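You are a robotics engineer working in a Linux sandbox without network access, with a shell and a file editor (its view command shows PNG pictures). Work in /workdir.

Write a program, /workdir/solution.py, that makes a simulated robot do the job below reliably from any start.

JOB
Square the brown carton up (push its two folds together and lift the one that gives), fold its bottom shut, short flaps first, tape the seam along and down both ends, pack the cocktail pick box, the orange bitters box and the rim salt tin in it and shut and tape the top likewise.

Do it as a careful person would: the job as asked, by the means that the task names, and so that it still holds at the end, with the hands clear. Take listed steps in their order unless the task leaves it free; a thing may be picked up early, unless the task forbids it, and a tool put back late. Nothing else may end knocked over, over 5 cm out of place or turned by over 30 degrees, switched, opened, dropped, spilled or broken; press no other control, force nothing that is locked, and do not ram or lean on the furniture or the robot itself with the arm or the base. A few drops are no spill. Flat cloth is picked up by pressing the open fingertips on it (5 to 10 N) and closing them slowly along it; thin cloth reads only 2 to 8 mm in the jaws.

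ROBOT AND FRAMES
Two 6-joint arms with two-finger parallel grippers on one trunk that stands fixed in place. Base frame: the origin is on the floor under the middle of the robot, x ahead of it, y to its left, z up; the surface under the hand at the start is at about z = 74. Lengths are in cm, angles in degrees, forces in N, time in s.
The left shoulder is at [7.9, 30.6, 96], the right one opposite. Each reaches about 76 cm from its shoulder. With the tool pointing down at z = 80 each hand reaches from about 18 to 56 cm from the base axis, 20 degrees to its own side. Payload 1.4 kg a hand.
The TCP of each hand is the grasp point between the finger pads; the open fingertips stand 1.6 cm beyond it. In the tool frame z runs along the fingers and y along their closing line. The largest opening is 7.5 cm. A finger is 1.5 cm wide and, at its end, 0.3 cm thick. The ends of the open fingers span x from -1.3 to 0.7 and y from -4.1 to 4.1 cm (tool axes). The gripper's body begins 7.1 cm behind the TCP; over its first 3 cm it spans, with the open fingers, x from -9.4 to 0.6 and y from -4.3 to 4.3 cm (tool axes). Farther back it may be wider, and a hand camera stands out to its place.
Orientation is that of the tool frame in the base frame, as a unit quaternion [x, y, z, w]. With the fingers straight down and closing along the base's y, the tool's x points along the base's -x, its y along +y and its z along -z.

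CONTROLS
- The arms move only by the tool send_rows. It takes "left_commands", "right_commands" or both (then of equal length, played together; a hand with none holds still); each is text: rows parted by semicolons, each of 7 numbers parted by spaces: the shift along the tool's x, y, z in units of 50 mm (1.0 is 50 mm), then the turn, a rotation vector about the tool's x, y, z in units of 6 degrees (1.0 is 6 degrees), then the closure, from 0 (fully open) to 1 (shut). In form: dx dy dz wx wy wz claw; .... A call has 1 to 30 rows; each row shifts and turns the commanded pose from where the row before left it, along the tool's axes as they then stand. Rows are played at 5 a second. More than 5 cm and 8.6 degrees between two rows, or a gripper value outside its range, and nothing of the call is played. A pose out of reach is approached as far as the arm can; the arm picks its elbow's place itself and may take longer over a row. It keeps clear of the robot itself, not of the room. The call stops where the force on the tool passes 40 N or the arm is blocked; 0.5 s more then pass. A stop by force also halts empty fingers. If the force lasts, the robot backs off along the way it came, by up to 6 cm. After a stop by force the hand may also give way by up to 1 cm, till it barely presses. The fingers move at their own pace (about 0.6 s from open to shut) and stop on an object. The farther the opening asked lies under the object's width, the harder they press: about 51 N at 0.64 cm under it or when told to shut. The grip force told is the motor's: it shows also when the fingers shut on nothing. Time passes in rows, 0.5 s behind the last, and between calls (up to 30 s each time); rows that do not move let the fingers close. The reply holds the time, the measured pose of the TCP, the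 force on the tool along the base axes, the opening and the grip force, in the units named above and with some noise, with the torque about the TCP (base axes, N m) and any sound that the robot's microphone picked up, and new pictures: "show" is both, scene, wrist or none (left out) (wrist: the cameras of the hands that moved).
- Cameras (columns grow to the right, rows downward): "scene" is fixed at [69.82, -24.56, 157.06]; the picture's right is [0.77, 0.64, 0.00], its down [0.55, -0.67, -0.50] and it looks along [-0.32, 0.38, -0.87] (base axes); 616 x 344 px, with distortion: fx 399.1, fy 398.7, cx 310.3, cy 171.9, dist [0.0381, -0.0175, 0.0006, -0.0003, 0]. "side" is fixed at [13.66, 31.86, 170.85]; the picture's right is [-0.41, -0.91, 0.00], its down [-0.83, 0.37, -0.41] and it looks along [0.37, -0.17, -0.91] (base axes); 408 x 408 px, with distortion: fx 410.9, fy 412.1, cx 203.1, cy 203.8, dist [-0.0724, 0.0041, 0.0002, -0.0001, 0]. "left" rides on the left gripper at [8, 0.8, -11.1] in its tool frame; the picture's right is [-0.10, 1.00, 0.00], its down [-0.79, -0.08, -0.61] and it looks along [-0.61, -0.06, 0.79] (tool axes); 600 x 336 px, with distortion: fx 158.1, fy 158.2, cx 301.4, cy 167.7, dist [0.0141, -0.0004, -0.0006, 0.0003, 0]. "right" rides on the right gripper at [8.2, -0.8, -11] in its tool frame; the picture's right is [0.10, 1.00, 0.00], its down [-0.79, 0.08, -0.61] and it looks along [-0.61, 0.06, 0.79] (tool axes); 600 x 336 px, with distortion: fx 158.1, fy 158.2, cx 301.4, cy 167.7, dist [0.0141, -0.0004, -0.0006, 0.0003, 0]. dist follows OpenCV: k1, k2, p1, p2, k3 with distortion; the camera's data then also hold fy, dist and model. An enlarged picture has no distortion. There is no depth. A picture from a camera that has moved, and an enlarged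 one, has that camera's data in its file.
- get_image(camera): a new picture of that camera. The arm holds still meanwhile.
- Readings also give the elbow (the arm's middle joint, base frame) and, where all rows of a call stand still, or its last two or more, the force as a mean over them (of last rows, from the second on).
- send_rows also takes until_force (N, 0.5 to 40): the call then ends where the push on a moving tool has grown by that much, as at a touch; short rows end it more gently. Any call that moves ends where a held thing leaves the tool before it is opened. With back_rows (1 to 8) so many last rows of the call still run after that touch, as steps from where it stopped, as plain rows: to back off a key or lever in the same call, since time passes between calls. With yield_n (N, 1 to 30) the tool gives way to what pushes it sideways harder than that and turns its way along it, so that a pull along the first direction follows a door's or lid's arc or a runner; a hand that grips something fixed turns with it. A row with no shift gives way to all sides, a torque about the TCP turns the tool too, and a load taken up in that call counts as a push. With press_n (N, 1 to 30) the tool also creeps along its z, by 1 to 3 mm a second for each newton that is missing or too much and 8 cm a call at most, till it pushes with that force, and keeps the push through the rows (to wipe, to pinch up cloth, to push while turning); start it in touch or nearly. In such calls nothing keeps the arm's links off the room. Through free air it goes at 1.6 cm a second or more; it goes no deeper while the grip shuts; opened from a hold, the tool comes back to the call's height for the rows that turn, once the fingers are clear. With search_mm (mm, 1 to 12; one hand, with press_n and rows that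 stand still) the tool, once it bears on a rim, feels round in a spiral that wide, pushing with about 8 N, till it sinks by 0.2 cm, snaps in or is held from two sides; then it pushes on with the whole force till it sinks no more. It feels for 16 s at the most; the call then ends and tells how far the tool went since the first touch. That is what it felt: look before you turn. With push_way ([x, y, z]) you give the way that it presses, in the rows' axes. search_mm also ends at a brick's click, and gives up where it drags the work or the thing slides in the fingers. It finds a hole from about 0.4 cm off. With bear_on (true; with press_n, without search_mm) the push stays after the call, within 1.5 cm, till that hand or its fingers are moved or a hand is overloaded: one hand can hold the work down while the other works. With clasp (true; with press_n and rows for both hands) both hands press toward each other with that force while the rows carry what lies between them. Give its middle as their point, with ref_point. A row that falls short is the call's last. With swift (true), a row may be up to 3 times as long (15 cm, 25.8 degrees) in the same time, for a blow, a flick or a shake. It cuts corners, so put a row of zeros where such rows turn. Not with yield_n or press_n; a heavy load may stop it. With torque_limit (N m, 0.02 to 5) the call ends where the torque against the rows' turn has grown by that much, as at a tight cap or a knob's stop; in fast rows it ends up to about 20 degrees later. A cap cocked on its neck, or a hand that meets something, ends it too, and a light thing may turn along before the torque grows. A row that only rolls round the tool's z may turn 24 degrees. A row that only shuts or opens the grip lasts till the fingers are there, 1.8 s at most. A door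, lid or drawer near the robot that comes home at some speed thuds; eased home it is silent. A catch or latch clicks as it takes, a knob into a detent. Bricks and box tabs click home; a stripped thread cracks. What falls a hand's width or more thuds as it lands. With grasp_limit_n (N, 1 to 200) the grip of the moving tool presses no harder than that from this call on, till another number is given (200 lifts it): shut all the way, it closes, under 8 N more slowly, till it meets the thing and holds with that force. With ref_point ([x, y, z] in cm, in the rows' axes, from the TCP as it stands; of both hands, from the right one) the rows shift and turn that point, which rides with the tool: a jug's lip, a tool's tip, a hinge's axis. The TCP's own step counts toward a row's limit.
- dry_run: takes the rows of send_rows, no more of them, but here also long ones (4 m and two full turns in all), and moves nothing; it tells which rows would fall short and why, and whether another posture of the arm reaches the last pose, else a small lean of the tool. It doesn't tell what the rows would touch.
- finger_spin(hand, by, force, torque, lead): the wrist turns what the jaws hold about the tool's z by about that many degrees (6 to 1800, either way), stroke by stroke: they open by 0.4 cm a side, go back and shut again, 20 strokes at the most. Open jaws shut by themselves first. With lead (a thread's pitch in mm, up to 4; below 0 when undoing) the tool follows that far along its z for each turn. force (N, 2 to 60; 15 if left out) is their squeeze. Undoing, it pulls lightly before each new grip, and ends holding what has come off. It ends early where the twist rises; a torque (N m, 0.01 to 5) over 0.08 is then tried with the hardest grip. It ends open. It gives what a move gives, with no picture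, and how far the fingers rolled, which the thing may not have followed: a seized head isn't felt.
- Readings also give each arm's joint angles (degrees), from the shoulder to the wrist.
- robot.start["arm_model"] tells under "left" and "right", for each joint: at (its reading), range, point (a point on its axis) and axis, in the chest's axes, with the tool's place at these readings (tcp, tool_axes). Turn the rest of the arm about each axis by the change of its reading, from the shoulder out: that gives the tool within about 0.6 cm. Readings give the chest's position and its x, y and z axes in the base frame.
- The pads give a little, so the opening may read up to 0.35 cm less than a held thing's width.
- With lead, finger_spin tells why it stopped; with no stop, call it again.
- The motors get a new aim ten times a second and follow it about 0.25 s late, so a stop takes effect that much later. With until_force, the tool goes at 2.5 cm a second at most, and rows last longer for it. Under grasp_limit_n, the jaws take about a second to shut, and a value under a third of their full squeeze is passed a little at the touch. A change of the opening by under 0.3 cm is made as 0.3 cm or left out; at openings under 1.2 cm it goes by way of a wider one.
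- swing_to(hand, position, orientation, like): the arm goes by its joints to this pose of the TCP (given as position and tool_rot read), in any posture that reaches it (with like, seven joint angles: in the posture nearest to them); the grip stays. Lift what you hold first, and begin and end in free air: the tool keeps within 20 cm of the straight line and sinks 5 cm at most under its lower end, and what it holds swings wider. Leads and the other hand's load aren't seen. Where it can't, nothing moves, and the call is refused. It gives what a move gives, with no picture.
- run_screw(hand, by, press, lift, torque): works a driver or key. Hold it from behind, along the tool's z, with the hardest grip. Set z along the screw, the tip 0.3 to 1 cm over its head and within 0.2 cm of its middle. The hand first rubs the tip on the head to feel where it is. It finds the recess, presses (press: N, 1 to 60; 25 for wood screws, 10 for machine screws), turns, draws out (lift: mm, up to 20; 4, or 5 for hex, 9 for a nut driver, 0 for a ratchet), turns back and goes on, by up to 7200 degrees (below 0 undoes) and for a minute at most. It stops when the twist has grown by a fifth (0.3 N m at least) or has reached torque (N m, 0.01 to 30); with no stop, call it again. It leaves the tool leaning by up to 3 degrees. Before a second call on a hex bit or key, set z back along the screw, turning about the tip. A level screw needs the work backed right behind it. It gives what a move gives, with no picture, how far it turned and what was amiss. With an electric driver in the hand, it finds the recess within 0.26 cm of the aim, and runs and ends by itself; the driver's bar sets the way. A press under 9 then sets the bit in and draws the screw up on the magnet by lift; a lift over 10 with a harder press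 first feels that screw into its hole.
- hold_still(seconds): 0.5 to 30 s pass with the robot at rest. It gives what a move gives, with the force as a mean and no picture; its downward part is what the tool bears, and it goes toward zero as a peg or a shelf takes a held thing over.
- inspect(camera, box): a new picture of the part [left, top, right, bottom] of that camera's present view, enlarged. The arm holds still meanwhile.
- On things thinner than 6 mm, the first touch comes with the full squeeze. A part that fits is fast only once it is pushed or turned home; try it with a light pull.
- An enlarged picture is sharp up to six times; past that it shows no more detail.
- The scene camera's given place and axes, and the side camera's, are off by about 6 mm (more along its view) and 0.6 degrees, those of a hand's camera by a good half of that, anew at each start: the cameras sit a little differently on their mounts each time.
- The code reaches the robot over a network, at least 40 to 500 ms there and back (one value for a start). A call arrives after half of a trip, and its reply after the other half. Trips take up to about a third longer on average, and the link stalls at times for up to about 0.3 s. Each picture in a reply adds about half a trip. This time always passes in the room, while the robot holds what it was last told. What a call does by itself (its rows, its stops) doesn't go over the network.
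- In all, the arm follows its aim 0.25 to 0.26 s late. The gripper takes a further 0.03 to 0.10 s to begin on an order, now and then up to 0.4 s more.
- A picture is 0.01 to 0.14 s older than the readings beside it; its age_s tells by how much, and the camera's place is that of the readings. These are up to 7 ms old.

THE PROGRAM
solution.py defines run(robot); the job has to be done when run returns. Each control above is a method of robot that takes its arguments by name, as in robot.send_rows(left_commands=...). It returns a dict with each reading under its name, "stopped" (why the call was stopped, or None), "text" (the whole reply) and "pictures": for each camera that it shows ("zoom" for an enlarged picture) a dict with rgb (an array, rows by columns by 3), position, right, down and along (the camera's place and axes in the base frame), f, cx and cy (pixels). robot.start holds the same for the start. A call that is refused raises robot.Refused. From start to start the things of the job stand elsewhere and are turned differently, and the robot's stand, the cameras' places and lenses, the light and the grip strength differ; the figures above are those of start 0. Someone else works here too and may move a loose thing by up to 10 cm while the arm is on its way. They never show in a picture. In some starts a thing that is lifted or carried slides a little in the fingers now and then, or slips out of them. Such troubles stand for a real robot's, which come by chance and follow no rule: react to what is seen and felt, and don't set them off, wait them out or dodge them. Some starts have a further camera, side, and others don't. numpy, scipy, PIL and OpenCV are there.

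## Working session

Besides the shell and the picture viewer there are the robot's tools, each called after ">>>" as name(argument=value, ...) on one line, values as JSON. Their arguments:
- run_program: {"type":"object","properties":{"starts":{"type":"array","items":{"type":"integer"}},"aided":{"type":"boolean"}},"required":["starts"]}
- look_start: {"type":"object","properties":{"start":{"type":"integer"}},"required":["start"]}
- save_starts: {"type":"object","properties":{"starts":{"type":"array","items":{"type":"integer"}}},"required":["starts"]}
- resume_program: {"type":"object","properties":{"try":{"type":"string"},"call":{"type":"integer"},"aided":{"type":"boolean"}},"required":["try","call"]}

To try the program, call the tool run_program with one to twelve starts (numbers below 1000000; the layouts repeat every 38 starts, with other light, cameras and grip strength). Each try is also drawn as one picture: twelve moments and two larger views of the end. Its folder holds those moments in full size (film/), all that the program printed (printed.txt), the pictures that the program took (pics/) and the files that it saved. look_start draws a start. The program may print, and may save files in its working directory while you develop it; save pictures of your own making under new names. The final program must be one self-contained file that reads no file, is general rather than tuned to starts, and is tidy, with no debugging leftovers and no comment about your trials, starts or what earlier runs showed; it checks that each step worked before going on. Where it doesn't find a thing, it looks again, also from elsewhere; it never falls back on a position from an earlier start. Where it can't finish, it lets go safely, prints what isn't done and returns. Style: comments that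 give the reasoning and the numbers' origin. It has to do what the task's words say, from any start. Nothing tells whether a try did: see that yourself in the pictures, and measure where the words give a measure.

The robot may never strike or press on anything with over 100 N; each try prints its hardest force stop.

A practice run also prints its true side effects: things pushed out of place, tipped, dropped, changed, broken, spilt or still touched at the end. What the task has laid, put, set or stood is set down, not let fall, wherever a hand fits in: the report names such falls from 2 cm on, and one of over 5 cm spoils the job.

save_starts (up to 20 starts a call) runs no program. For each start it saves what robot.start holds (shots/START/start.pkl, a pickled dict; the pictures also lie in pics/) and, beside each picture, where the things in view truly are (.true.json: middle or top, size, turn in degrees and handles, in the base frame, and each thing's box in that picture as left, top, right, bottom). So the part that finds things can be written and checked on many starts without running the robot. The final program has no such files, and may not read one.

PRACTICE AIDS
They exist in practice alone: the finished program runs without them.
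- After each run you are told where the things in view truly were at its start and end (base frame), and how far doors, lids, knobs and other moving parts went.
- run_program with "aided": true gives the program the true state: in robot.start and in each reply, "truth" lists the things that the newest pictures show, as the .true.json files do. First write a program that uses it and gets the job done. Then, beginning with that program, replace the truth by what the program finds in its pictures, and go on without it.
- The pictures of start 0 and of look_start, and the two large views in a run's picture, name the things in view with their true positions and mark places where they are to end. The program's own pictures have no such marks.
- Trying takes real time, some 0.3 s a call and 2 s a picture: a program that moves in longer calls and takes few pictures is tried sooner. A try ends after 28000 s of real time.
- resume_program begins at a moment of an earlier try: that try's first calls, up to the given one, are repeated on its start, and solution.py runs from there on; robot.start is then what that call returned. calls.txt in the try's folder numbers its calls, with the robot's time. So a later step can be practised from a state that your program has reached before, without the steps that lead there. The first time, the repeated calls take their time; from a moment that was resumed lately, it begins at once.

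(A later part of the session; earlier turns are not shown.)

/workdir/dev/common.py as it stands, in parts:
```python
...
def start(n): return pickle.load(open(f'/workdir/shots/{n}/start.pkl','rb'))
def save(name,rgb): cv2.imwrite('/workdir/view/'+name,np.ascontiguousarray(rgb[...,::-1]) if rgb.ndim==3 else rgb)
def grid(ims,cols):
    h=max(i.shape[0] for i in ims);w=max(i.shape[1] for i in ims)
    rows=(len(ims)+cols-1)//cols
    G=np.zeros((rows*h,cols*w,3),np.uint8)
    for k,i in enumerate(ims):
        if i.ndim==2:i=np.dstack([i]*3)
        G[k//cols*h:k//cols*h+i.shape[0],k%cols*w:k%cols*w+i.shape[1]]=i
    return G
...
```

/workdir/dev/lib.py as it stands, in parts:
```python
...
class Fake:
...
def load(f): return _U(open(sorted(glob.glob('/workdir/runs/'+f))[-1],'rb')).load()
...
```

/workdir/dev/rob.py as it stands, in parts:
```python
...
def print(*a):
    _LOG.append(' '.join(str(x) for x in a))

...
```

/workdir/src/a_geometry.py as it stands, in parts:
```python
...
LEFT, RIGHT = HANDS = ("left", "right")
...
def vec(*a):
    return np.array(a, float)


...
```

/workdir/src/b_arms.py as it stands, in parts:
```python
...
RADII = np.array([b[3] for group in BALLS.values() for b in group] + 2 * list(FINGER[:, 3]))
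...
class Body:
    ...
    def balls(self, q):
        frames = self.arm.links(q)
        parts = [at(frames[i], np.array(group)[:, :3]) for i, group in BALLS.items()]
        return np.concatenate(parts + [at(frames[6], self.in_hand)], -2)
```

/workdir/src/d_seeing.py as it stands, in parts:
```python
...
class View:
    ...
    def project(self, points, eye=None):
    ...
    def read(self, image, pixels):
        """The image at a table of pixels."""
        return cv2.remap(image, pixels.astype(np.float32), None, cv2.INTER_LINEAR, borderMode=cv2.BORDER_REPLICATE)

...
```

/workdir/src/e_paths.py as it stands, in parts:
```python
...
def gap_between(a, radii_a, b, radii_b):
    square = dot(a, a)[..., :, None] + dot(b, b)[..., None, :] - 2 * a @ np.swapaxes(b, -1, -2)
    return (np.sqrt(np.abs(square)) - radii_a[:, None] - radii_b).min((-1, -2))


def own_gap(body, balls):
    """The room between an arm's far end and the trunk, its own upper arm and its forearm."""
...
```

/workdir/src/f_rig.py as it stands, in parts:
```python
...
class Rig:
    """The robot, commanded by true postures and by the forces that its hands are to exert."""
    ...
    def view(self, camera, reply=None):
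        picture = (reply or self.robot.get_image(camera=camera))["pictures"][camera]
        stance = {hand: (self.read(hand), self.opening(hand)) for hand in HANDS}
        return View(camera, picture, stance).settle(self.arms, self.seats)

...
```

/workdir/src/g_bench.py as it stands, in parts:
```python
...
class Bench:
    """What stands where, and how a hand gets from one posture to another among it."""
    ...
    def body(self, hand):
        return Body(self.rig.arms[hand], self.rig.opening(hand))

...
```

>>> run_program(starts=[35,12,17,13,22,28,25,0], aided=true)

```text
start 35: the program ran to its end; ended at 47 s after 24 calls; force stops 0; side effects: none; picture: runs/039_start35/film.png
truly, at the start (base frame, cm): brown carton middle [26.2, -18.0, 74.2], turned -125.0 degrees; cocktail pick box middle [44.6, 3.4, 76.0], turned 16.0 degrees; brown carton inside top [22.5, -15.4, 81.8], turned -125.0 degrees; orange bitters box middle [42.1, 12.1, 76.9], turned 16.0 degrees; rim salt tin middle [47.2, -5.5, 76.8], turned 16.0 degrees; brown carton back top flap middle [24.8, -35.3, 75.1], turned to 0.0 degrees (shut 90.0, open 0.0); brown carton front top flap middle [33.4, -23.1, 74.2], turned to 0.0 degrees (shut 90.0, open 0.0); brown carton left top flap middle [34.8, -20.4, 74.8], turned to 0.0 degrees (shut 90.0, open 0.0); brown carton back wall middle [17.5, -30.2, 75.1], turned to 178.0 degrees (shut 90.0, open 0.0); brown carton left bottom flap middle [21.0, -10.6, 74.8], turned to 0.0 degrees (shut 90.0, open 0.0); brown carton left wall middle [27.9, -15.5, 74.8], turned to 2.0 degrees (shut 90.0, open 0.0); gift board middle [44.8, 3.0, 74.4], turned 16.0 degrees; brown carton front bottom flap middle [18.9, -12.8,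 74.2], turned to 0.0 degrees (shut 90.0, open 0.0); carton leaflet middle [52.1, -49.1, 87.3], turned -140.0 degrees; brown carton back bottom flap middle [10.3, -25.1, 75.1], turned to 0.0 degrees (shut 90.0, open 0.0); red tape gun middle [-5.2, -48.4, 77.8], turned -49.0 degrees
truly, at the end (base frame, cm): brown carton middle [26.2, -18.0, 74.2], turned -125.0 degrees; cocktail pick box middle [44.6, 3.4, 76.0], turned 16.0 degrees; brown carton inside top [22.5, -15.4, 81.8], turned -125.0 degrees; orange bitters box middle [42.1, 12.1, 76.9], turned 16.0 degrees; rim salt tin middle [47.2, -5.5, 76.8], turned 16.0 degrees; brown carton back wall middle [17.5, -30.2, 75.1], turned to 178.0 degrees (shut 90.0, open 0.0); brown carton back top flap middle [24.8, -35.3, 75.1], turned to 0.0 degrees (shut 90.0, open 0.0); brown carton back bottom flap middle [10.3, -25.1, 75.1], turned to 0.0 degrees (shut 90.0, open 0.0); brown carton front top flap middle [33.4, -23.1, 74.2], turned to 0.0 degrees (shut 90.0, open 0.0); brown carton left wall middle [27.9, -15.5, 74.8], turned to 2.0 degrees (shut 90.0, open 0.0); brown carton left top flap middle [34.8, -20.4, 74.8], turned to 0.0 degrees (shut 90.0, open 0.0); brown carton front bottom flap middle [18.9, -12.8, 74.2], turned to 0.0 degrees (shut 90.0, open 0.0); brown carton left bottom flap middle [21.0, -10.6, 74.8], turned to 0.0 degrees (shut 90.0, open 0.0); red tape gun middle [-5.2, -48.4, 77.8], turned -49.0 degrees; tape gun board middle [-5.1, -49.0, 74.4], turned -139.0 degrees; carton leaflet middle [52.1, -49.1, 87.3], turned -140.0 degrees
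truly, parts that move: brown carton back top flap turns from 90 (shut) to 0 (open) degrees: 0 at the start, 0 to 0 on the way, 0 at the end; brown carton front top flap turns from 90 (shut) to 0 (open) degrees: 0 at the start, 0 to 0 on the way, 0 at the end; brown carton left top flap turns from 90 (shut) to 0 (open) degrees: 0 at the start, 0 to 0 on the way, 0 at the end; brown carton back wall turns from 90 (shut) to 0 (open) degrees: 178 at the start, 178 to 178 on the way, 178 at the end; brown carton left bottom flap turns from 90 (shut) to 0 (open) degrees: 0 at the start, 0 to 0 on the way, 0 at the end; brown carton left wall turns from 90 (shut) to 0 (open) degrees: 2 at the start, 2 to 2 on the way, 2 at the end; brown carton front bottom flap turns from 90 (shut) to 0 (open) degrees: 0 at the start, 0 to 0 on the way, 0 at the end; brown carton back bottom flap turns from 90 (shut) to 0 (open) degrees: 0 at the start, 0 to 0 on the way, 0 at the end

start 12: the program ran to its end; ended at 4 s after 1 calls; force stops 0; side effects: none; picture: runs/039_start12/film.png
truly, at the start (base frame, cm): brown carton middle [32.1, 25.4, 74.2], turned -44.0 degrees; cocktail pick box middle [13.7, 52.9, 76.0], turned 42.0 degrees; brown carton inside top [28.9, 22.2, 81.8], turned -44.0 degrees; orange bitters box middle [7.7, 59.6, 76.9], turned 42.0 degrees; rim salt tin middle [19.9, 45.9, 76.8], turned 42.0 degrees; brown carton back bottom flap middle [36.6, 8.5, 75.1], turned to 0.0 degrees (shut 90.0, open 0.0); brown carton right bottom flap middle [39.0, 6.7, 74.4], turned to -0.0 degrees (shut 90.0, open 0.0); gift board middle [14.0, 52.5, 74.4], turned 42.0 degrees; brown carton front bottom flap middle [25.9, 19.0, 74.2], turned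 to 0.0 degrees (shut 90.0, open 0.0); brown carton left bottom flap middle [24.0, 21.4, 74.8], turned to 0.0 degrees (shut 90.0, open 0.0); brown carton back wall middle [42.8, 14.9, 75.1], turned to 178.0 degrees (shut 90.0, open 0.0); brown carton right wall middle [45.0, 12.8, 74.4], turned to 2.0 degrees (shut 90.0, open 0.0); brown carton left wall middle [29.9, 27.5, 74.8], turned to 2.0 degrees (shut 90.0, open 0.0); brown carton back top flap middle [49.0, 21.3, 75.1], turned to 0.0 degrees (shut 90.0, open 0.0); brown carton right top flap middle [50.9, 18.9, 74.4], turned to -0.0 degrees (shut 90.0, open 0.0); brown carton front top flap middle [38.2, 31.7, 74.2], turned to 0.0 degrees (shut 90.0, open 0.0)
truly, at the end (base frame, cm): brown carton middle [32.1, 25.4, 74.2], turned -44.0 degrees; cocktail pick box middle [13.7, 52.9, 76.0], turned 42.0 degrees; brown carton inside top [28.9, 22.2, 81.8], turned -44.0 degrees; orange bitters box middle [7.7, 59.6, 76.9], turned 42.0 degrees; rim salt tin middle [19.9, 45.9, 76.8], turned 42.0 degrees; brown carton left bottom flap middle [24.0, 21.4, 74.8], turned to 0.0 degrees (shut 90.0, open 0.0); brown carton left wall middle [29.9, 27.5, 74.8], turned to 2.0 degrees (shut 90.0, open 0.0); brown carton front bottom flap middle [25.9, 19.0, 74.2], turned to 0.0 degrees (shut 90.0, open 0.0); brown carton left top flap middle [35.8, 33.5, 74.8], turned to 0.0 degrees (shut 90.0, open 0.0); brown carton front top flap middle [38.2, 31.7, 74.2], turned to 0.0 degrees (shut 90.0, open 0.0); gift board middle [14.0, 52.5, 74.4], turned 42.0 degrees; brown carton back bottom flap middle [36.6, 8.5, 75.1], turned to 0.0 degrees (shut 90.0, open 0.0); brown carton back wall middle [42.8, 14.9, 75.1], turned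 to 178.0 degrees (shut 90.0, open 0.0); brown carton back top flap middle [49.0, 21.3, 75.1], turned to 0.0 degrees (shut 90.0, open 0.0); brown carton right bottom flap middle [39.0, 6.7, 74.4], turned to -0.0 degrees (shut 90.0, open 0.0); brown carton right wall middle [45.0, 12.8, 74.4], turned to 2.0 degrees (shut 90.0, open 0.0)
truly, parts that move: brown carton back bottom flap turns from 90 (shut) to 0 (open) degrees: 0 at the start, 0 to 0 on the way, 0 at the end; brown carton right bottom flap turns from 90 (shut) to 0 (open) degrees: -0 at the start, -0 to -0 on the way, -0 at the end; brown carton front bottom flap turns from 90 (shut) to 0 (open) degrees: 0 at the start, 0 to 0 on the way, 0 at the end; brown carton left bottom flap turns from 90 (shut) to 0 (open) degrees: 0 at the start, 0 to 0 on the way, 0 at the end; brown carton back wall turns from 90 (shut) to 0 (open) degrees: 178 at the start, 178 to 178 on the way, 178 at the end; brown carton right wall turns from 90 (shut) to 0 (open) degrees: 2 at the start, 2 to 2 on the way, 2 at the end; brown carton left wall turns from 90 (shut) to 0 (open) degrees: 2 at the start, 2 to 2 on the way, 2 at the end; brown carton back top flap turns from 90 (shut) to 0 (open) degrees: 0 at the start, 0 to 0 on the way, 0 at the end

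start 17: the program ran to its end; ended at 53 s after 24 calls; force stops 0; side effects: none; picture: runs/039_start17/film.png
truly, at the start (base frame, cm): brown carton middle [27.7, 2.5, 74.2], turned -70.0 degrees; cocktail pick box middle [42.8, 29.4, 76.0], turned 69.0 degrees; brown carton inside top [23.5, 0.9, 81.8], turned -70.0 degrees; orange bitters box middle [34.4, 32.6, 76.9], turned 69.0 degrees; rim salt tin middle [51.5, 26.1, 76.8], turned 69.0 degrees; brown carton left wall middle [26.6, 5.3, 74.8], turned to 2.0 degrees (shut 90.0, open 0.0); brown carton back wall middle [32.9, -11.6, 75.1], turned to 178.0 degrees (shut 90.0, open 0.0); brown carton front bottom flap middle [19.3, -0.6, 74.2], turned to 0.0 degrees (shut 90.0, open 0.0); brown carton left bottom flap middle [18.6, 2.3, 74.8], turned to 0.0 degrees (shut 90.0, open 0.0); brown carton back bottom flap middle [24.6, -14.7, 75.1], turned to 0.0 degrees (shut 90.0, open 0.0); brown carton right wall middle [34.0, -14.4, 74.4], turned to 2.0 degrees (shut 90.0, open 0.0); brown carton front top flap middle [36.0, 5.6, 74.2], turned to 0.0 degrees (shut 90.0, open 0.0); brown carton left top flap middle [34.6, 8.3, 74.8], turned to 0.0 degrees (shut 90.0, open 0.0); brown carton right bottom flap middle [26.0, -17.3, 74.4], turned to -0.0 degrees (shut 90.0, open 0.0); brown carton back top flap middle [41.2, -8.5, 75.1], turned to 0.0 degrees (shut 90.0, open 0.0); brown carton right top flap middle [41.9, -11.4, 74.4], turned to -0.0 degrees (shut 90.0, open 0.0)
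truly, at the end (base frame, cm): brown carton middle [27.7, 2.5, 74.2], turned -70.0 degrees; cocktail pick box middle [42.8, 29.4, 76.0], turned 69.0 degrees; brown carton inside top [23.5, 0.9, 81.8], turned -70.0 degrees; orange bitters box middle [34.4, 32.6, 76.9], turned 69.0 degrees; rim salt tin middle [51.5, 26.1, 76.8], turned 69.0 degrees; brown carton right bottom flap middle [26.0, -17.3, 74.4], turned to -0.0 degrees (shut 90.0, open 0.0); brown carton back bottom flap middle [24.6, -14.7, 75.1], turned to 0.0 degrees (shut 90.0, open 0.0); red tape gun middle [33.8, -43.1, 77.8], turned 1.0 degrees; gift board middle [43.3, 29.2, 74.4], turned 69.0 degrees; tape gun board middle [34.3, -43.4, 74.4], turned -89.0 degrees; brown carton right wall middle [34.0, -14.4, 74.4], turned to 2.0 degrees (shut 90.0, open 0.0); brown carton back wall middle [32.9, -11.6, 75.1], turned to 178.0 degrees (shut 90.0, open 0.0); brown carton left top flap middle [34.6, 8.3, 74.8], turned to 0.0 degrees (shut 90.0, open 0.0); brown carton left wall middle [26.6, 5.3, 74.8], turned to 2.0 degrees (shut 90.0, open 0.0); brown carton left bottom flap middle [18.6, 2.3, 74.8], turned to 0.0 degrees (shut 90.0, open 0.0); brown carton front top flap middle [36.0, 5.6, 74.2], turned to 0.0 degrees (shut 90.0, open 0.0)
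truly, parts that move: brown carton left wall turns from 90 (shut) to 0 (open) degrees: 2 at the start, 2 to 2 on the way, 2 at the end; brown carton back wall turns from 90 (shut) to 0 (open) degrees: 178 at the start, 178 to 178 on the way, 178 at the end; brown carton front bottom flap turns from 90 (shut) to 0 (open) degrees: 0 at the start, 0 to 0 on the way, 0 at the end; brown carton left bottom flap turns from 90 (shut) to 0 (open) degrees: 0 at the start, 0 to 0 on the way, 0 at the end; brown carton back bottom flap turns from 90 (shut) to 0 (open) degrees: 0 at the start, 0 to 0 on the way, 0 at the end; brown carton right wall turns from 90 (shut) to 0 (open) degrees: 2 at the start, 2 to 2 on the way, 2 at the end; brown carton front top flap turns from 90 (shut) to 0 (open) degrees: 0 at the start, 0 to 0 on the way, 0 at the end; brown carton left top flap turns from 90 (shut) to 0 (open) degrees: 0 at the start, 0 to 0 on the way, 0 at the end

start 13: the program ran to its end; ended at 3 s after 1 calls; force stops 0; side effects: none; picture: runs/039_start13/film.png
truly, at the start (base frame, cm): brown carton middle [34.8, -2.7, 74.2], turned -90.0 degrees; cocktail pick box middle [41.3, 26.2, 76.0], turned -94.0 degrees; brown carton inside top [30.3, -2.7, 81.8], turned -90.0 degrees; orange bitters box middle [50.3, 25.6, 76.9], turned -94.0 degrees; rim salt tin middle [32.0, 26.8, 76.8], turned -94.0 degrees; gift board middle [40.8, 26.2, 74.4], turned -94.0 degrees; red tape gun middle [37.4, -43.9, 77.8], turned 0.0 degrees; brown carton back top flap middle [43.7, -17.7, 75.1], turned to 0.0 degrees (shut 90.0, open 0.0); brown carton back wall middle [34.8, -17.7, 75.1], turned to 178.0 degrees (shut 90.0, open 0.0); tape gun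 board middle [37.8, -44.2, 74.4], turned -90.0 degrees; brown carton back bottom flap middle [25.9, -17.7, 75.1], turned to 0.0 degrees (shut 90.0, open 0.0); brown carton left wall middle [34.8, 0.3, 74.8], turned to 2.0 degrees (shut 90.0, open 0.0); brown carton left top flap middle [43.3, 0.3, 74.8], turned to 0.0 degrees (shut 90.0, open 0.0); brown carton left bottom flap middle [26.3, 0.3, 74.8], turned to 0.0 degrees (shut 90.0, open 0.0); brown carton front top flap middle [43.7, -2.7, 74.2], turned to 0.0 degrees (shut 90.0, open 0.0); brown carton front bottom flap middle [25.9, -2.7, 74.2], turned to 0.0 degrees (shut 90.0, open 0.0)
truly, at the end (base frame, cm): brown carton middle [34.8, -2.7, 74.2], turned -90.0 degrees; cocktail pick box middle [41.3, 26.2, 76.0], turned -94.0 degrees; brown carton inside top [30.3, -2.7, 81.8], turned -90.0 degrees; orange bitters box middle [50.3, 25.6, 76.9], turned -94.0 degrees; rim salt tin middle [32.0, 26.8, 76.8], turned -94.0 degrees; brown carton back bottom flap middle [25.9, -17.7, 75.1], turned to 0.0 degrees (shut 90.0, open 0.0); brown carton back wall middle [34.8, -17.7, 75.1], turned to 178.0 degrees (shut 90.0, open 0.0); red tape gun middle [37.4, -43.9, 77.8], turned 0.0 degrees; gift board middle [40.8, 26.2, 74.4], turned -94.0 degrees; tape gun board middle [37.8, -44.2, 74.4], turned -90.0 degrees; brown carton back top flap middle [43.7, -17.7, 75.1], turned to 0.0 degrees (shut 90.0, open 0.0); brown carton front bottom flap middle [25.9, -2.7, 74.2], turned to 0.0 degrees (shut 90.0, open 0.0); brown carton left bottom flap middle [26.3, 0.3, 74.8], turned to 0.0 degrees (shut 90.0, open 0.0); brown carton left wall middle [34.8, 0.3, 74.8], turned to 2.0 degrees (shut 90.0, open 0.0);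 brown carton front top flap middle [43.7, -2.7, 74.2], turned to 0.0 degrees (shut 90.0, open 0.0); brown carton left top flap middle [43.3, 0.3, 74.8], turned to 0.0 degrees (shut 90.0, open 0.0)
truly, parts that move: brown carton back top flap turns from 90 (shut) to 0 (open) degrees: 0 at the start, 0 to 0 on the way, 0 at the end; brown carton back wall turns from 90 (shut) to 0 (open) degrees: 178 at the start, 178 to 178 on the way, 178 at the end; brown carton back bottom flap turns from 90 (shut) to 0 (open) degrees: 0 at the start, 0 to 0 on the way, 0 at the end; brown carton left wall turns from 90 (shut) to 0 (open) degrees: 2 at the start, 2 to 2 on the way, 2 at the end; brown carton left top flap turns from 90 (shut) to 0 (open) degrees: 0 at the start, 0 to 0 on the way, 0 at the end; brown carton left bottom flap turns from 90 (shut) to 0 (open) degrees: 0 at the start, 0 to 0 on the way, 0 at the end; brown carton front top flap turns from 90 (shut) to 0 (open) degrees: 0 at the start, 0 to 0 on the way, 0 at the end; brown carton front bottom flap turns from 90 (shut) to 0 (open) degrees: 0 at the start, 0 to 0 on the way, 0 at the end

start 22: the program ran to its end; ended at 135 s after 53 calls; force stops 0; side effects: none; picture: runs/039_start22/film.png
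truly, at the start (base frame, cm): cocktail pick box middle [64.4, 38.4, 76.0], turned 140.0 degrees; brown carton inside top [43.9, 10.0, 81.8], turned -99.0 degrees; orange bitters box middle [58.6, 31.5, 76.9], turned 140.0 degrees; rim salt tin middle [70.4, 45.4, 76.8], turned 140.0 degrees; brown carton back bottom flap middle [37.3, -4.2, 75.1], turned to 0.0 degrees (shut 90.0, open 0.0); brown carton front bottom flap middle [39.6, 10.7, 74.2], turned to 0.0 degrees (shut 90.0, open 0.0); brown carton left bottom flap middle [40.4, 13.6, 74.8], turned to 0.0 degrees (shut 90.0, open 0.0); brown carton back wall middle [46.1, -5.5, 75.1], turned to 178.0 degrees (shut 90.0, open 0.0); brown carton left wall middle [48.8, 12.3, 74.8], turned to 2.0 degrees (shut 90.0, open 0.0); brown carton back top flap middle [54.9, -6.8, 75.1], turned to 0.0 degrees (shut 90.0, open 0.0); brown carton front top flap middle [57.1, 8.0, 74.2], turned to 0.0 degrees (shut 90.0, open 0.0); brown carton left top flap middle [57.2, 11.0, 74.8], turned to 0.0 degrees (shut 90.0, open 0.0); gift board middle [64.7, 38.8, 74.4], turned 140.0 degrees
truly, at the end (base frame, cm): cocktail pick box middle [64.4, 38.4, 76.0], turned 140.0 degrees; brown carton inside top [43.9, 10.0, 81.8], turned -99.0 degrees; orange bitters box middle [58.6, 31.5, 76.9], turned 140.0 degrees; rim salt tin middle [70.4, 45.4, 76.8], turned 140.0 degrees; brown carton left bottom flap middle [40.4, 13.6, 74.8], turned to 0.0 degrees (shut 90.0, open 0.0); brown carton front bottom flap middle [39.6, 10.7, 74.2], turned to 0.0 degrees (shut 90.0, open 0.0); brown carton right bottom flap middle [37.3, -7.2, 74.4], turned to -0.0 degrees (shut 90.0, open 0.0); brown carton back bottom flap middle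 [37.3, -4.2, 75.1], turned to 0.0 degrees (shut 90.0, open 0.0); brown carton left wall middle [48.8, 12.3, 74.8], turned to 2.0 degrees (shut 90.0, open 0.0); red tape gun middle [53.0, -31.6, 77.8], turned 5.0 degrees; brown carton right wall middle [45.6, -8.5, 74.4], turned to 2.0 degrees (shut 90.0, open 0.0); tape gun board middle [53.4, -31.8, 74.4], turned -85.0 degrees; brown carton back wall middle [46.1, -5.5, 75.1], turned to 178.0 degrees (shut 90.0, open 0.0)
truly, parts that move: brown carton back bottom flap turns from 90 (shut) to 0 (open) degrees: 0 at the start, 0 to 0 on the way, 0 at the end; brown carton front bottom flap turns from 90 (shut) to 0 (open) degrees: 0 at the start, 0 to 0 on the way, 0 at the end; brown carton left bottom flap turns from 90 (shut) to 0 (open) degrees: 0 at the start, 0 to 0 on the way, 0 at the end; brown carton back wall turns from 90 (shut) to 0 (open) degrees: 178 at the start, 178 to 178 on the way, 178 at the end; brown carton left wall turns from 90 (shut) to 0 (open) degrees: 2 at the start, 2 to 2 on the way, 2 at the end; brown carton back top flap turns from 90 (shut) to 0 (open) degrees: 0 at the start, 0 to 0 on the way, 0 at the end; brown carton front top flap turns from 90 (shut) to 0 (open) degrees: 0 at the start, 0 to 0 on the way, 0 at the end; brown carton left top flap turns from 90 (shut) to 0 (open) degrees: 0 at the start, 0 to 0 on the way, 0 at the end

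start 28: the program ran to its end; ended at 95 s after 46 calls; force stops 0; side effects: none; picture: runs/039_start28/film.png
truly, at the start (base frame, cm): cocktail pick box middle [59.5, -10.3, 76.0], turned 17.0 degrees; brown carton inside top [36.2, -23.5, 81.8], turned -144.0 degrees; orange bitters box middle [56.8, -1.7, 76.9], turned 17.0 degrees; rim salt tin middle [62.2, -19.2, 76.8], turned 17.0 degrees; brown carton back wall middle [26.6, -35.9, 75.1], turned to 178.0 degrees (shut 90.0, open 0.0); brown carton back top flap middle [31.8, -43.1, 75.1], turned to 0.0 degrees (shut 90.0, open 0.0); brown carton right top flap middle [29.1, -44.5, 74.4], turned to -0.0 degrees (shut 90.0, open 0.0); brown carton right wall middle [24.1, -37.6, 74.4], turned to 2.0 degrees (shut 90.0, open 0.0); brown carton left bottom flap middle [36.3, -18.5, 74.8], turned to 0.0 degrees (shut 90.0, open 0.0); brown carton front bottom flap middle [33.6, -19.9, 74.2], turned to 0.0 degrees (shut 90.0, open 0.0); brown carton front top flap middle [44.0, -34.4, 74.2], turned to 0.0 degrees (shut 90.0, open 0.0); brown carton back bottom flap middle [21.4, -28.6, 75.1], turned to 0.0 degrees (shut 90.0, open 0.0); brown carton left top flap middle [46.2, -32.3, 74.8], turned to 0.0 degrees (shut 90.0, open 0.0); brown carton left wall middle [41.2, -25.4, 74.8], turned to 2.0 degrees (shut 90.0, open 0.0); brown carton right bottom flap middle [19.2, -30.7, 74.4], turned to -0.0 degrees (shut 90.0, open 0.0); red tape gun middle [18.5, -56.7, 77.8], turned -37.0 degrees
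truly, at the end (base frame, cm): cocktail pick box middle [59.5, -10.3, 76.0], turned 17.0 degrees; brown carton inside top [36.2, -23.5, 81.8], turned -144.0 degrees; orange bitters box middle [56.8, -1.7, 76.9], turned 17.0 degrees; rim salt tin middle [62.2, -19.2, 76.8], turned 17.0 degrees; brown carton back bottom flap middle [21.4, -28.6, 75.1], turned to 0.0 degrees (shut 90.0, open 0.0); brown carton back wall middle [26.6, -35.9, 75.1], turned to 178.0 degrees (shut 90.0, open 0.0); brown carton right wall middle [24.1, -37.6, 74.4], turned to 2.0 degrees (shut 90.0, open 0.0); brown carton back top flap middle [31.8, -43.1, 75.1], turned to 0.0 degrees (shut 90.0, open 0.0); brown carton right top flap middle [29.1, -44.5, 74.4], turned to -0.0 degrees (shut 90.0, open 0.0); brown carton front bottom flap middle [33.6, -19.9, 74.2], turned to 0.0 degrees (shut 90.0, open 0.0); brown carton left bottom flap middle [36.3, -18.5, 74.8], turned to 0.0 degrees (shut 90.0, open 0.0); brown carton left wall middle [41.2, -25.4, 74.8], turned to 2.0 degrees (shut 90.0, open 0.0); brown carton front top flap middle [44.0, -34.4, 74.2], turned to 0.0 degrees (shut 90.0, open 0.0); brown carton left top flap middle [46.2, -32.3, 74.8], turned to 0.0 degrees (shut 90.0, open 0.0); red tape gun middle [18.5, -56.7, 77.8], turned -37.0 degrees; tape gun board middle [18.7, -57.3, 74.4], turned -127.0 degrees
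truly, parts that move: brown carton back wall turns from 90 (shut) to 0 (open) degrees: 178 at the start, 178 to 178 on the way, 178 at the end; brown carton back top flap turns from 90 (shut) to 0 (open) degrees: 0 at the start, 0 to 0 on the way, 0 at the end; brown carton right top flap turns from 90 (shut) to 0 (open) degrees: -0 at the start, -0 to -0 on the way, -0 at the end; brown carton right wall turns from 90 (shut) to 0 (open) degrees: 2 at the start, 2 to 2 on the way, 2 at the end; brown carton left bottom flap turns from 90 (shut) to 0 (open) degrees: 0 at the start, 0 to 0 on the way, 0 at the end; brown carton front bottom flap turns from 90 (shut) to 0 (open) degrees: 0 at the start, 0 to 0 on the way, 0 at the end; brown carton front top flap turns from 90 (shut) to 0 (open) degrees: 0 at the start, 0 to 0 on the way, 0 at the end; brown carton back bottom flap turns from 90 (shut) to 0 (open) degrees: 0 at the start, 0 to 0 on the way, 0 at the end

start 25: the program ran to its end; ended at 104 s after 47 calls; force stops 0; side effects: none; picture: runs/039_start25/film.png
truly, at the start (base frame, cm): brown carton middle [41.5, 9.4, 74.2], turned -56.0 degrees; cocktail pick box middle [57.3, 36.7, 76.0], turned 117.0 degrees; brown carton inside top [37.8, 6.9, 81.8], turned -56.0 degrees; orange bitters box middle [49.3, 32.5, 76.9], turned 117.0 degrees; rim salt tin middle [65.5, 41.0, 76.8], turned 117.0 degrees; brown carton left bottom flap middle [32.8, 7.1, 74.8], turned to 0.0 degrees (shut 90.0, open 0.0); brown carton front bottom flap middle [34.2, 4.4, 74.2], turned to 0.0 degrees (shut 90.0, open 0.0); brown carton left wall middle [39.8, 11.9, 74.8], turned to 2.0 degrees (shut 90.0, open 0.0); brown carton back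 bottom flap middle [42.6, -8.0, 75.1], turned to 0.0 degrees (shut 90.0, open 0.0); brown carton right bottom flap middle [44.6, -10.3, 74.4], turned to -0.0 degrees (shut 90.0, open 0.0); brown carton left top flap middle [46.9, 16.6, 74.8], turned to 0.0 degrees (shut 90.0, open 0.0); brown carton back wall middle [49.9, -3.0, 75.1], turned to 178.0 degrees (shut 90.0, open 0.0); brown carton front top flap middle [48.9, 14.3, 74.2], turned to 0.0 degrees (shut 90.0, open 0.0); brown carton right wall middle [51.6, -5.6, 74.4], turned to 2.0 degrees (shut 90.0, open 0.0); gift board middle [57.7, 36.9, 74.4], turned 117.0 degrees; brown carton back top flap middle [57.3, 1.9, 75.1], turned to 0.0 degrees (shut 90.0, open 0.0)
truly, at the end (base frame, cm): brown carton middle [41.5, 9.4, 74.2], turned -56.0 degrees; cocktail pick box middle [57.3, 36.7, 76.0], turned 117.0 degrees; brown carton inside top [37.8, 6.9, 81.8], turned -56.0 degrees; orange bitters box middle [49.3, 32.5, 76.9], turned 117.0 degrees; rim salt tin middle [65.5, 41.0, 76.8], turned 117.0 degrees; brown carton left bottom flap middle [32.8, 7.1, 74.8], turned to 0.0 degrees (shut 90.0, open 0.0); brown carton left wall middle [39.8, 11.9, 74.8], turned to 2.0 degrees (shut 90.0, open 0.0); red tape gun middle [47.4, -31.3, 77.8], turned 0.0 degrees; tape gun board middle [47.8, -31.7, 74.4], turned -90.0 degrees; brown carton front bottom flap middle [34.2, 4.4, 74.2], turned to 0.0 degrees (shut 90.0, open 0.0); brown carton left top flap middle [46.9, 16.6, 74.8], turned to 0.0 degrees (shut 90.0, open 0.0); brown carton back bottom flap middle [42.6, -8.0, 75.1], turned to 0.0 degrees (shut 90.0, open 0.0); brown carton right bottom flap middle [44.6, -10.3, 74.4], turned to -0.0 degrees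 (shut 90.0, open 0.0); brown carton front top flap middle [48.9, 14.3, 74.2], turned to 0.0 degrees (shut 90.0, open 0.0); gift board middle [57.7, 36.9, 74.4], turned 117.0 degrees
truly, parts that move: brown carton left bottom flap turns from 90 (shut) to 0 (open) degrees: 0 at the start, 0 to 0 on the way, 0 at the end; brown carton front bottom flap turns from 90 (shut) to 0 (open) degrees: 0 at the start, 0 to 0 on the way, 0 at the end; brown carton left wall turns from 90 (shut) to 0 (open) degrees: 2 at the start, 2 to 2 on the way, 2 at the end; brown carton back bottom flap turns from 90 (shut) to 0 (open) degrees: 0 at the start, 0 to 0 on the way, 0 at the end; brown carton right bottom flap turns from 90 (shut) to 0 (open) degrees: -0 at the start, -0 to -0 on the way, -0 at the end; brown carton left top flap turns from 90 (shut) to 0 (open) degrees: 0 at the start, 0 to 0 on the way, 0 at the end; brown carton back wall turns from 90 (shut) to 0 (open) degrees: 178 at the start, 178 to 178 on the way, 178 at the end; brown carton front top flap turns from 90 (shut) to 0 (open) degrees: 0 at the start, 0 to 0 on the way, 0 at the end

start 0: the program ran to its end; ended at 58 s after 25 calls; force stops 0; side effects: none; picture: runs/039_start0/film.png
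truly, at the start (base frame, cm): brown carton middle [41.3, 12.3, 74.2], turned -105.0 degrees; cocktail pick box middle [41.1, 44.8, 76.0], turned -141.0 degrees; brown carton inside top [37.0, 13.5, 81.8], turned -105.0 degrees; orange bitters box middle [46.7, 37.8, 76.9], turned -141.0 degrees; rim salt tin middle [35.3, 52.0, 76.8], turned -141.0 degrees; brown carton back bottom flap middle [28.8, 0.1, 75.1], turned to 0.0 degrees (shut 90.0, open 0.0); brown carton back wall middle [37.4, -2.2, 75.1], turned to 178.0 degrees (shut 90.0, open 0.0); gift board middle [40.8, 45.2, 74.4], turned -141.0 degrees; brown carton front bottom flap middle [32.7, 14.6, 74.2], turned to 0.0 degrees (shut 90.0, open 0.0); brown carton back top flap middle [46.0, -4.5, 75.1], turned to 0.0 degrees (shut 90.0, open 0.0); brown carton left bottom flap middle [33.9, 17.4, 74.8], turned to 0.0 degrees (shut 90.0, open 0.0); brown carton left wall middle [42.1, 15.2, 74.8], turned to 2.0 degrees (shut 90.0, open 0.0); brown carton front top flap middle [49.9, 10.0, 74.2], turned to 0.0 degrees (shut 90.0, open 0.0); brown carton left top flap middle [50.3, 13.0, 74.8], turned to 0.0 degrees (shut 90.0, open 0.0); red tape gun middle [45.7, -29.5, 77.8], turned -17.0 degrees; tape gun board middle [46.1, -29.9, 74.4], turned -107.0 degrees
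truly, at the end (base frame, cm): cocktail pick box middle [41.1, 44.8, 76.0], turned -141.0 degrees; brown carton inside top [37.0, 13.5, 81.8], turned -105.0 degrees; orange bitters box middle [46.7, 37.8, 76.9], turned -141.0 degrees; rim salt tin middle [35.3, 52.0, 76.8], turned -141.0 degrees; brown carton left bottom flap middle [33.9, 17.4, 74.8], turned to 0.0 degrees (shut 90.0, open 0.0); brown carton front bottom flap middle [32.7, 14.6, 74.2], turned to 0.0 degrees (shut 90.0, open 0.0); gift board middle [40.8, 45.2, 74.4], turned -141.0 degrees; brown carton left wall middle [42.1, 15.2, 74.8], turned to 2.0 degrees (shut 90.0, open 0.0); red tape gun middle [45.7, -29.5, 77.8], turned -17.0 degrees; tape gun board middle [46.1, -29.9, 74.4], turned -107.0 degrees; brown carton right bottom flap middle [28.4, -2.9, 74.4], turned to -0.0 degrees (shut 90.0, open 0.0); brown carton back bottom flap middle [28.8, 0.1, 75.1], turned to 0.0 degrees (shut 90.0, open 0.0); brown carton right wall middle [36.6, -5.1, 74.4], turned to 2.0 degrees (shut 90.0, open 0.0); brown carton left top flap middle [50.3, 13.0, 74.8], turned to 0.0 degrees (shut 90.0, open 0.0); brown carton back wall middle [37.4, -2.2, 75.1], turned to 178.0 degrees (shut 90.0, open 0.0); brown carton front top flap middle [49.9, 10.0, 74.2], turned to 0.0 degrees (shut 90.0, open 0.0)
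truly, parts that move: brown carton back bottom flap turns from 90 (shut) to 0 (open) degrees: 0 at the start, 0 to 0 on the way, 0 at the end; brown carton back wall turns from 90 (shut) to 0 (open) degrees: 178 at the start, 178 to 178 on the way, 178 at the end; brown carton front bottom flap turns from 90 (shut) to 0 (open) degrees: 0 at the start, 0 to 0 on the way, 0 at the end; brown carton back top flap turns from 90 (shut) to 0 (open) degrees: 0 at the start, 0 to 0 on the way, 0 at the end; brown carton left bottom flap turns from 90 (shut) to 0 (open) degrees: 0 at the start, 0 to 0 on the way, 0 at the end; brown carton left wall turns from 90 (shut) to 0 (open) degrees: 2 at the start, 2 to 2 on the way, 2 at the end; brown carton front top flap turns from 90 (shut) to 0 (open) degrees: 0 at the start, 0 to 0 on the way, 0 at the end; brown carton left top flap turns from 90 (shut) to 0 (open) degrees: 0 at the start, 0 to 0 on the way, 0 at the end
```

```bash
cd /workdir; tail -n 9 runs/039*/log.txt | cut -c1-200
```

```text
==> runs/039_start0/log.txt <==
25     ~~~~~~~~~~~~~^^^^^^^^^^^^^^^^^^^^^^^^^^^^^^^^^^^^^^^^^^
  File "solution.py", line 748, in move
    self.play(rows, options)
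    ~~~~~~~~~^^^^^^^^^^^^^^^
  File "solution.py", line 760, in play
    raise Blocked(str(reasons[0]))
<run_path>.Blocked: row 14 (row 14: the arm would meet the robot's body; short by 0.6 cm and 2.0 degrees)


==> runs/039_start12/log.txt <==
1     ~~~~~~~~^^^^^^^^^^^^^^^^^^^^^^^^^^^^^^^^^^^^^^^^
  File "solution.py", line 748, in move
    self.play(rows, options)
    ~~~~~~~~~^^^^^^^^^^^^^^^
  File "solution.py", line 760, in play
    raise Blocked(str(reasons[0]))
<run_path>.Blocked: row 16 (row 16: the arm would meet the robot's body; short by 0.3 cm and 1.0 degrees)


==> runs/039_start13/log.txt <==
1     ~~~~~~~~^^^^^^^^^^^^^^^^^^^^^^^^^^^^^^^^^^^^^^^^
  File "solution.py", line 748, in move
    self.play(rows, options)
    ~~~~~~~~~^^^^^^^^^^^^^^^
  File "solution.py", line 760, in play
    raise Blocked(str(reasons[0]))
<run_path>.Blocked: stopped in row 12 (left hand): the arm was blocked; the commanded pose is now the measured one


==> runs/039_start17/log.txt <==
24     ~~~~~~~~~~~~~^^^^^^^^^^^^^^^^^^^^^^^^^^^^^^^^^^^^^^^^^^
  File "solution.py", line 748, in move
    self.play(rows, options)
    ~~~~~~~~~^^^^^^^^^^^^^^^
  File "solution.py", line 760, in play
    raise Blocked(str(reasons[0]))
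<run_path>.Blocked: row 23 (row 23: the arm would meet the robot's body; short by 1.0 cm and 4.0 degrees)


==> runs/039_start22/log.txt <==
53 rim salt tin 0.23
53     main(bench)
    ~~~~^^^^^^^
  File "solution.py", line 1074, in main
    V=survey(bench); checkpoint(bench,'survey')
  File "solution.py", line 1004, in survey
    raise Trouble("not found: " + ", ".join(missing))
<run_path>.Trouble: not found: rim salt tin


==> runs/039_start25/log.txt <==
47     ~~~~~~~~~~~~~^^^^^^^^^^^^^^^^^^^^^^^^^^^^^^^^^^^^^^^^^^
  File "solution.py", line 748, in move
    self.play(rows, options)
    ~~~~~~~~~^^^^^^^^^^^^^^^
  File "solution.py", line 760, in play
    raise Blocked(str(reasons[0]))
<run_path>.Blocked: row 1 (row 1: the arm would meet the robot's body; short by 0.6 cm and 2.0 degrees)


==> runs/039_start28/log.txt <==
46     ~~~~~~~~~~~~~^^^^^^^^^^^^^^^^^^^^^^^^^^^^^^^^^^^^^^^^^^
  File "solution.py", line 748, in move
    self.play(rows, options)
    ~~~~~~~~~^^^^^^^^^^^^^^^
  File "solution.py", line 760, in play
    raise Blocked(str(reasons[0]))
<run_path>.Blocked: row 11 (row 11: the arm would meet the robot's body; short by 0.9 cm and 4.0 degrees)


==> runs/039_start35/log.txt <==
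24     ~~~~~~~~~~~~~^^^^^^^^^^^^^^^^^^^^^^^^^^^^^^^^^^^^^^^^^^
  File "solution.py", line 748, in move
    self.play(rows, options)
    ~~~~~~~~~^^^^^^^^^^^^^^^
  File "solution.py", line 760, in play
    raise Blocked(str(reasons[0]))
<run_path>.Blocked: row 29 (row 29: the arm would meet the robot's body; short by 1.0 cm and 5.0 degrees)
```

```bash
cd /workdir/dev; python3 - <<'E'
from lib import *
np.set_printoptions(precision=0)
ims=[]
for n in (0,12,13,17,25,28,35):
    C,T=pickle.load(open(f'/workdir/runs/039_start{n}/calls.pkl','rb'))
    r=[c for c in C if c[1]=='send_rows'][-1][2]
    b=Bench(Rig(Fake(n)));s={h:b.rig.read(h) for h in HANDS};b.rig.reply=r
    B={h:b.body(h).balls(b.rig.read(h)) for h in HANDS}
    print(n,[k for k in r if 'reach' in k],*[b.rig.read(h) for h in HANDS],'own',*['%.1f'%own_gap(b.body(h),B[h]) for h in HANDS],'pair %.1f'%gap_between(B[LEFT],RADII,B[RIGHT],RADII),r['left_ft_force'], s[LEFT] if n in(12,13) else '')
for n in (13,0):
    f=sorted(glob.glob(f'/workdir/runs/039_start{n}/film/*'));ims+=[cv2.imread(f[-1])[...,::-1]]
print(f);save('p.png',grid(ims,2))
E
```

```text
0 ['left hand out of reach, approached as far as the arm can'] [ -5. -45. 137.  55.   3.   5.] [  0. -49. 135.  65.   1.   0.] own 1.3 0.1 pair 45.7 [0.0, -0.9, -0.5] 
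12 ['left hand out of reach, approached as far as the arm can'] [  1. -50. 134.  65.  -0.   1.] [ -0. -50. 134.  65.  -0.   0.] own 0.1 0.1 pair 46.8 [0.6, 1.2, 1.1] [ 75.  -1. 102.  79.   0.  75.]
13 [] [ -2. -39. 127.  66.   0.  -2.] [ -0. -39. 127.  67.  -0.   0.] own 2.5 2.7 pair 46.0 [-0.4, 0.9, -0.8] [-11.  20.  87.  73.   0. -11.]
17 ['left hand out of reach, approached as far as the arm can'] [ -7. -47. 137.  55.   2.   8.] [  0. -50. 135.  65.  -0.   1.] own 1.4 0.1 pair 44.6 [1.2, 0.2, -0.9] 
25 ['left hand out of reach, approached as far as the arm can'] [ -1. -49. 135.  63.   1.  -1.] [  1. -49. 135.  64.   0.   1.] own 0.2 0.1 pair 46.2 [0.9, -0.8, 1.6] 
28 ['right hand out of reach, approached as far as the arm can'] [  1. -50. 135.  64.  -0.  -0.] [ -4. -48. 136.  61.   4.  -9.] own 0.0 0.6 pair 46.9 [0.0, -0.7, -0.3] 
35 ['left hand out of reach, approached as far as the arm can'] [ -8. -47. 136.  57.   1.   6.] [  0. -49. 135.  65.  -0.   0.] own 1.1 0.1 pair 44.2 [-0.8, -0.7, -2.4] 
['/workdir/runs/039_start0/film/00_0s.png', '/workdir/runs/039_start0/film/01_4s.png', '/workdir/runs/039_start0/film/02_9s.png', '/workdir/runs/039_start0/film/03_18s.png', '/workdir/runs/039_start0/film/04_23s.png', '/workdir/runs/039_start0/film/05_28s.png', '/workdir/runs/039_start0/film/06_28s.png', '/workdir/runs/039_start0/film/07_34s.png', '/workdir/runs/039_start0/film/08_41s.png', '/workdir/runs/039_start0/film/09_52s.png', '/workdir/runs/039_start0/film/10_58s.png', '/workdir/runs/039_start0/film/11_58s.png']
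```

View /workdir/view/p.png

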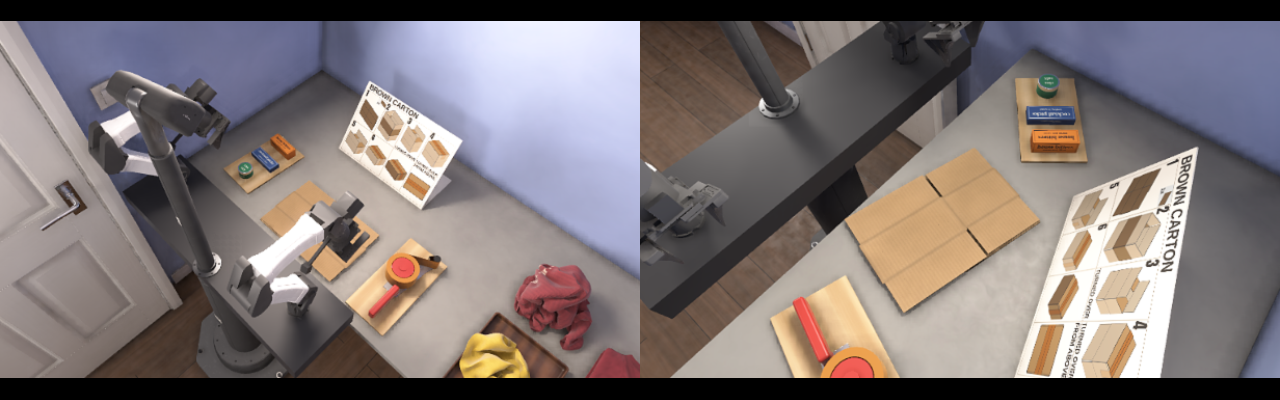

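```bash
cd /workdir/dev; python3 - <<'E'
from lib import *
C,T=pickle.load(open('/workdir/runs/039_start13/calls.pkl','rb'))
r=C[-1][2];print({k:v for k,v in r.items() if k!='truth'})
b=Bench(Rig(Fake(13)));S=start(13);print(list(S['pictures']),S['pictures']['scene']['position'])
v=b.rig.view('scene',S);im=cv2.resize(v.rgb.clip(0,255).astype(np.uint8),None,fx=2,fy=2)
for p,c in [((x,y,74),(255,255,0)) for x in range(10,100,10) for y in (40,45,50)]+[((x,45,z),(0,255,0)) for x in range(-30,21,10) for z in range(90,141,10)]:
    cv2.circle(im,tuple(np.int32(v.project(vec(*p))*2).tolist()),2,c,-1)
f=cv2.imread('/workdir/runs/039_start13/film.png')[...,::-1];print(f.shape)
save('p.png',grid([im,f[-500:]],1))
E
```

```text
{'stopped': 'stopped in row 12 (left hand): the arm was blocked; the commanded pose is now the measured one', 'time': 3.0, 'left_position': [22.06, 29.32, 99.56], 'left_tool_rot': [-0.002, 0.976, -0.006, 0.218], 'left_ft_force': [-0.4, 0.9, -0.8], 'left_wrist_torque': [0.01, 0.01, -0.01], 'left_width': 7.49, 'left_gripper_force': 0.0, 'left_joint angles': [2.1, -38.7, 0.0, 127.3, 66.2, 90.2, 2.2], 'left_elbow': [-8.49, 30.5, 116.6], 'right_position': [22.17, -30.05, 99.87], 'right_tool_rot': [0.001, 0.976, -0.001, 0.22], 'right_ft_force': [0.2, 1.7, -2.3], 'right_wrist_torque': [-0.01, 0.04, -0.05], 'right_width': 7.49, 'right_gripper_force': 0.1, 'right_joint angles': [-0.1, -38.5, 0.0, 126.6, 66.5, 90.1, 0.1], 'right_elbow': [-8.4, -30.0, 116.69], "left joints allow a turn about the tool's z of": [130.0, -130.0], "right joints allow a turn about the tool's z of": [130.0, -130.0], 'the left forearm leant on something, up to 15 N': '', 'chest position': [0.01, 0.0, 96.0], 'chest axes': [[1.0, 0.0, -0.0001], [0.0, 1.0, 0.0], [0.0001, 0.0, 1.0]], 'stops so far':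 1, 'stopped in row 12 (left hand)': 'the arm was blocked; the commanded pose is now the measured one'}
['scene', 'right', 'left', 'side'] [-29.11 -72.54 220.38]
(1000, 1280, 3)
```

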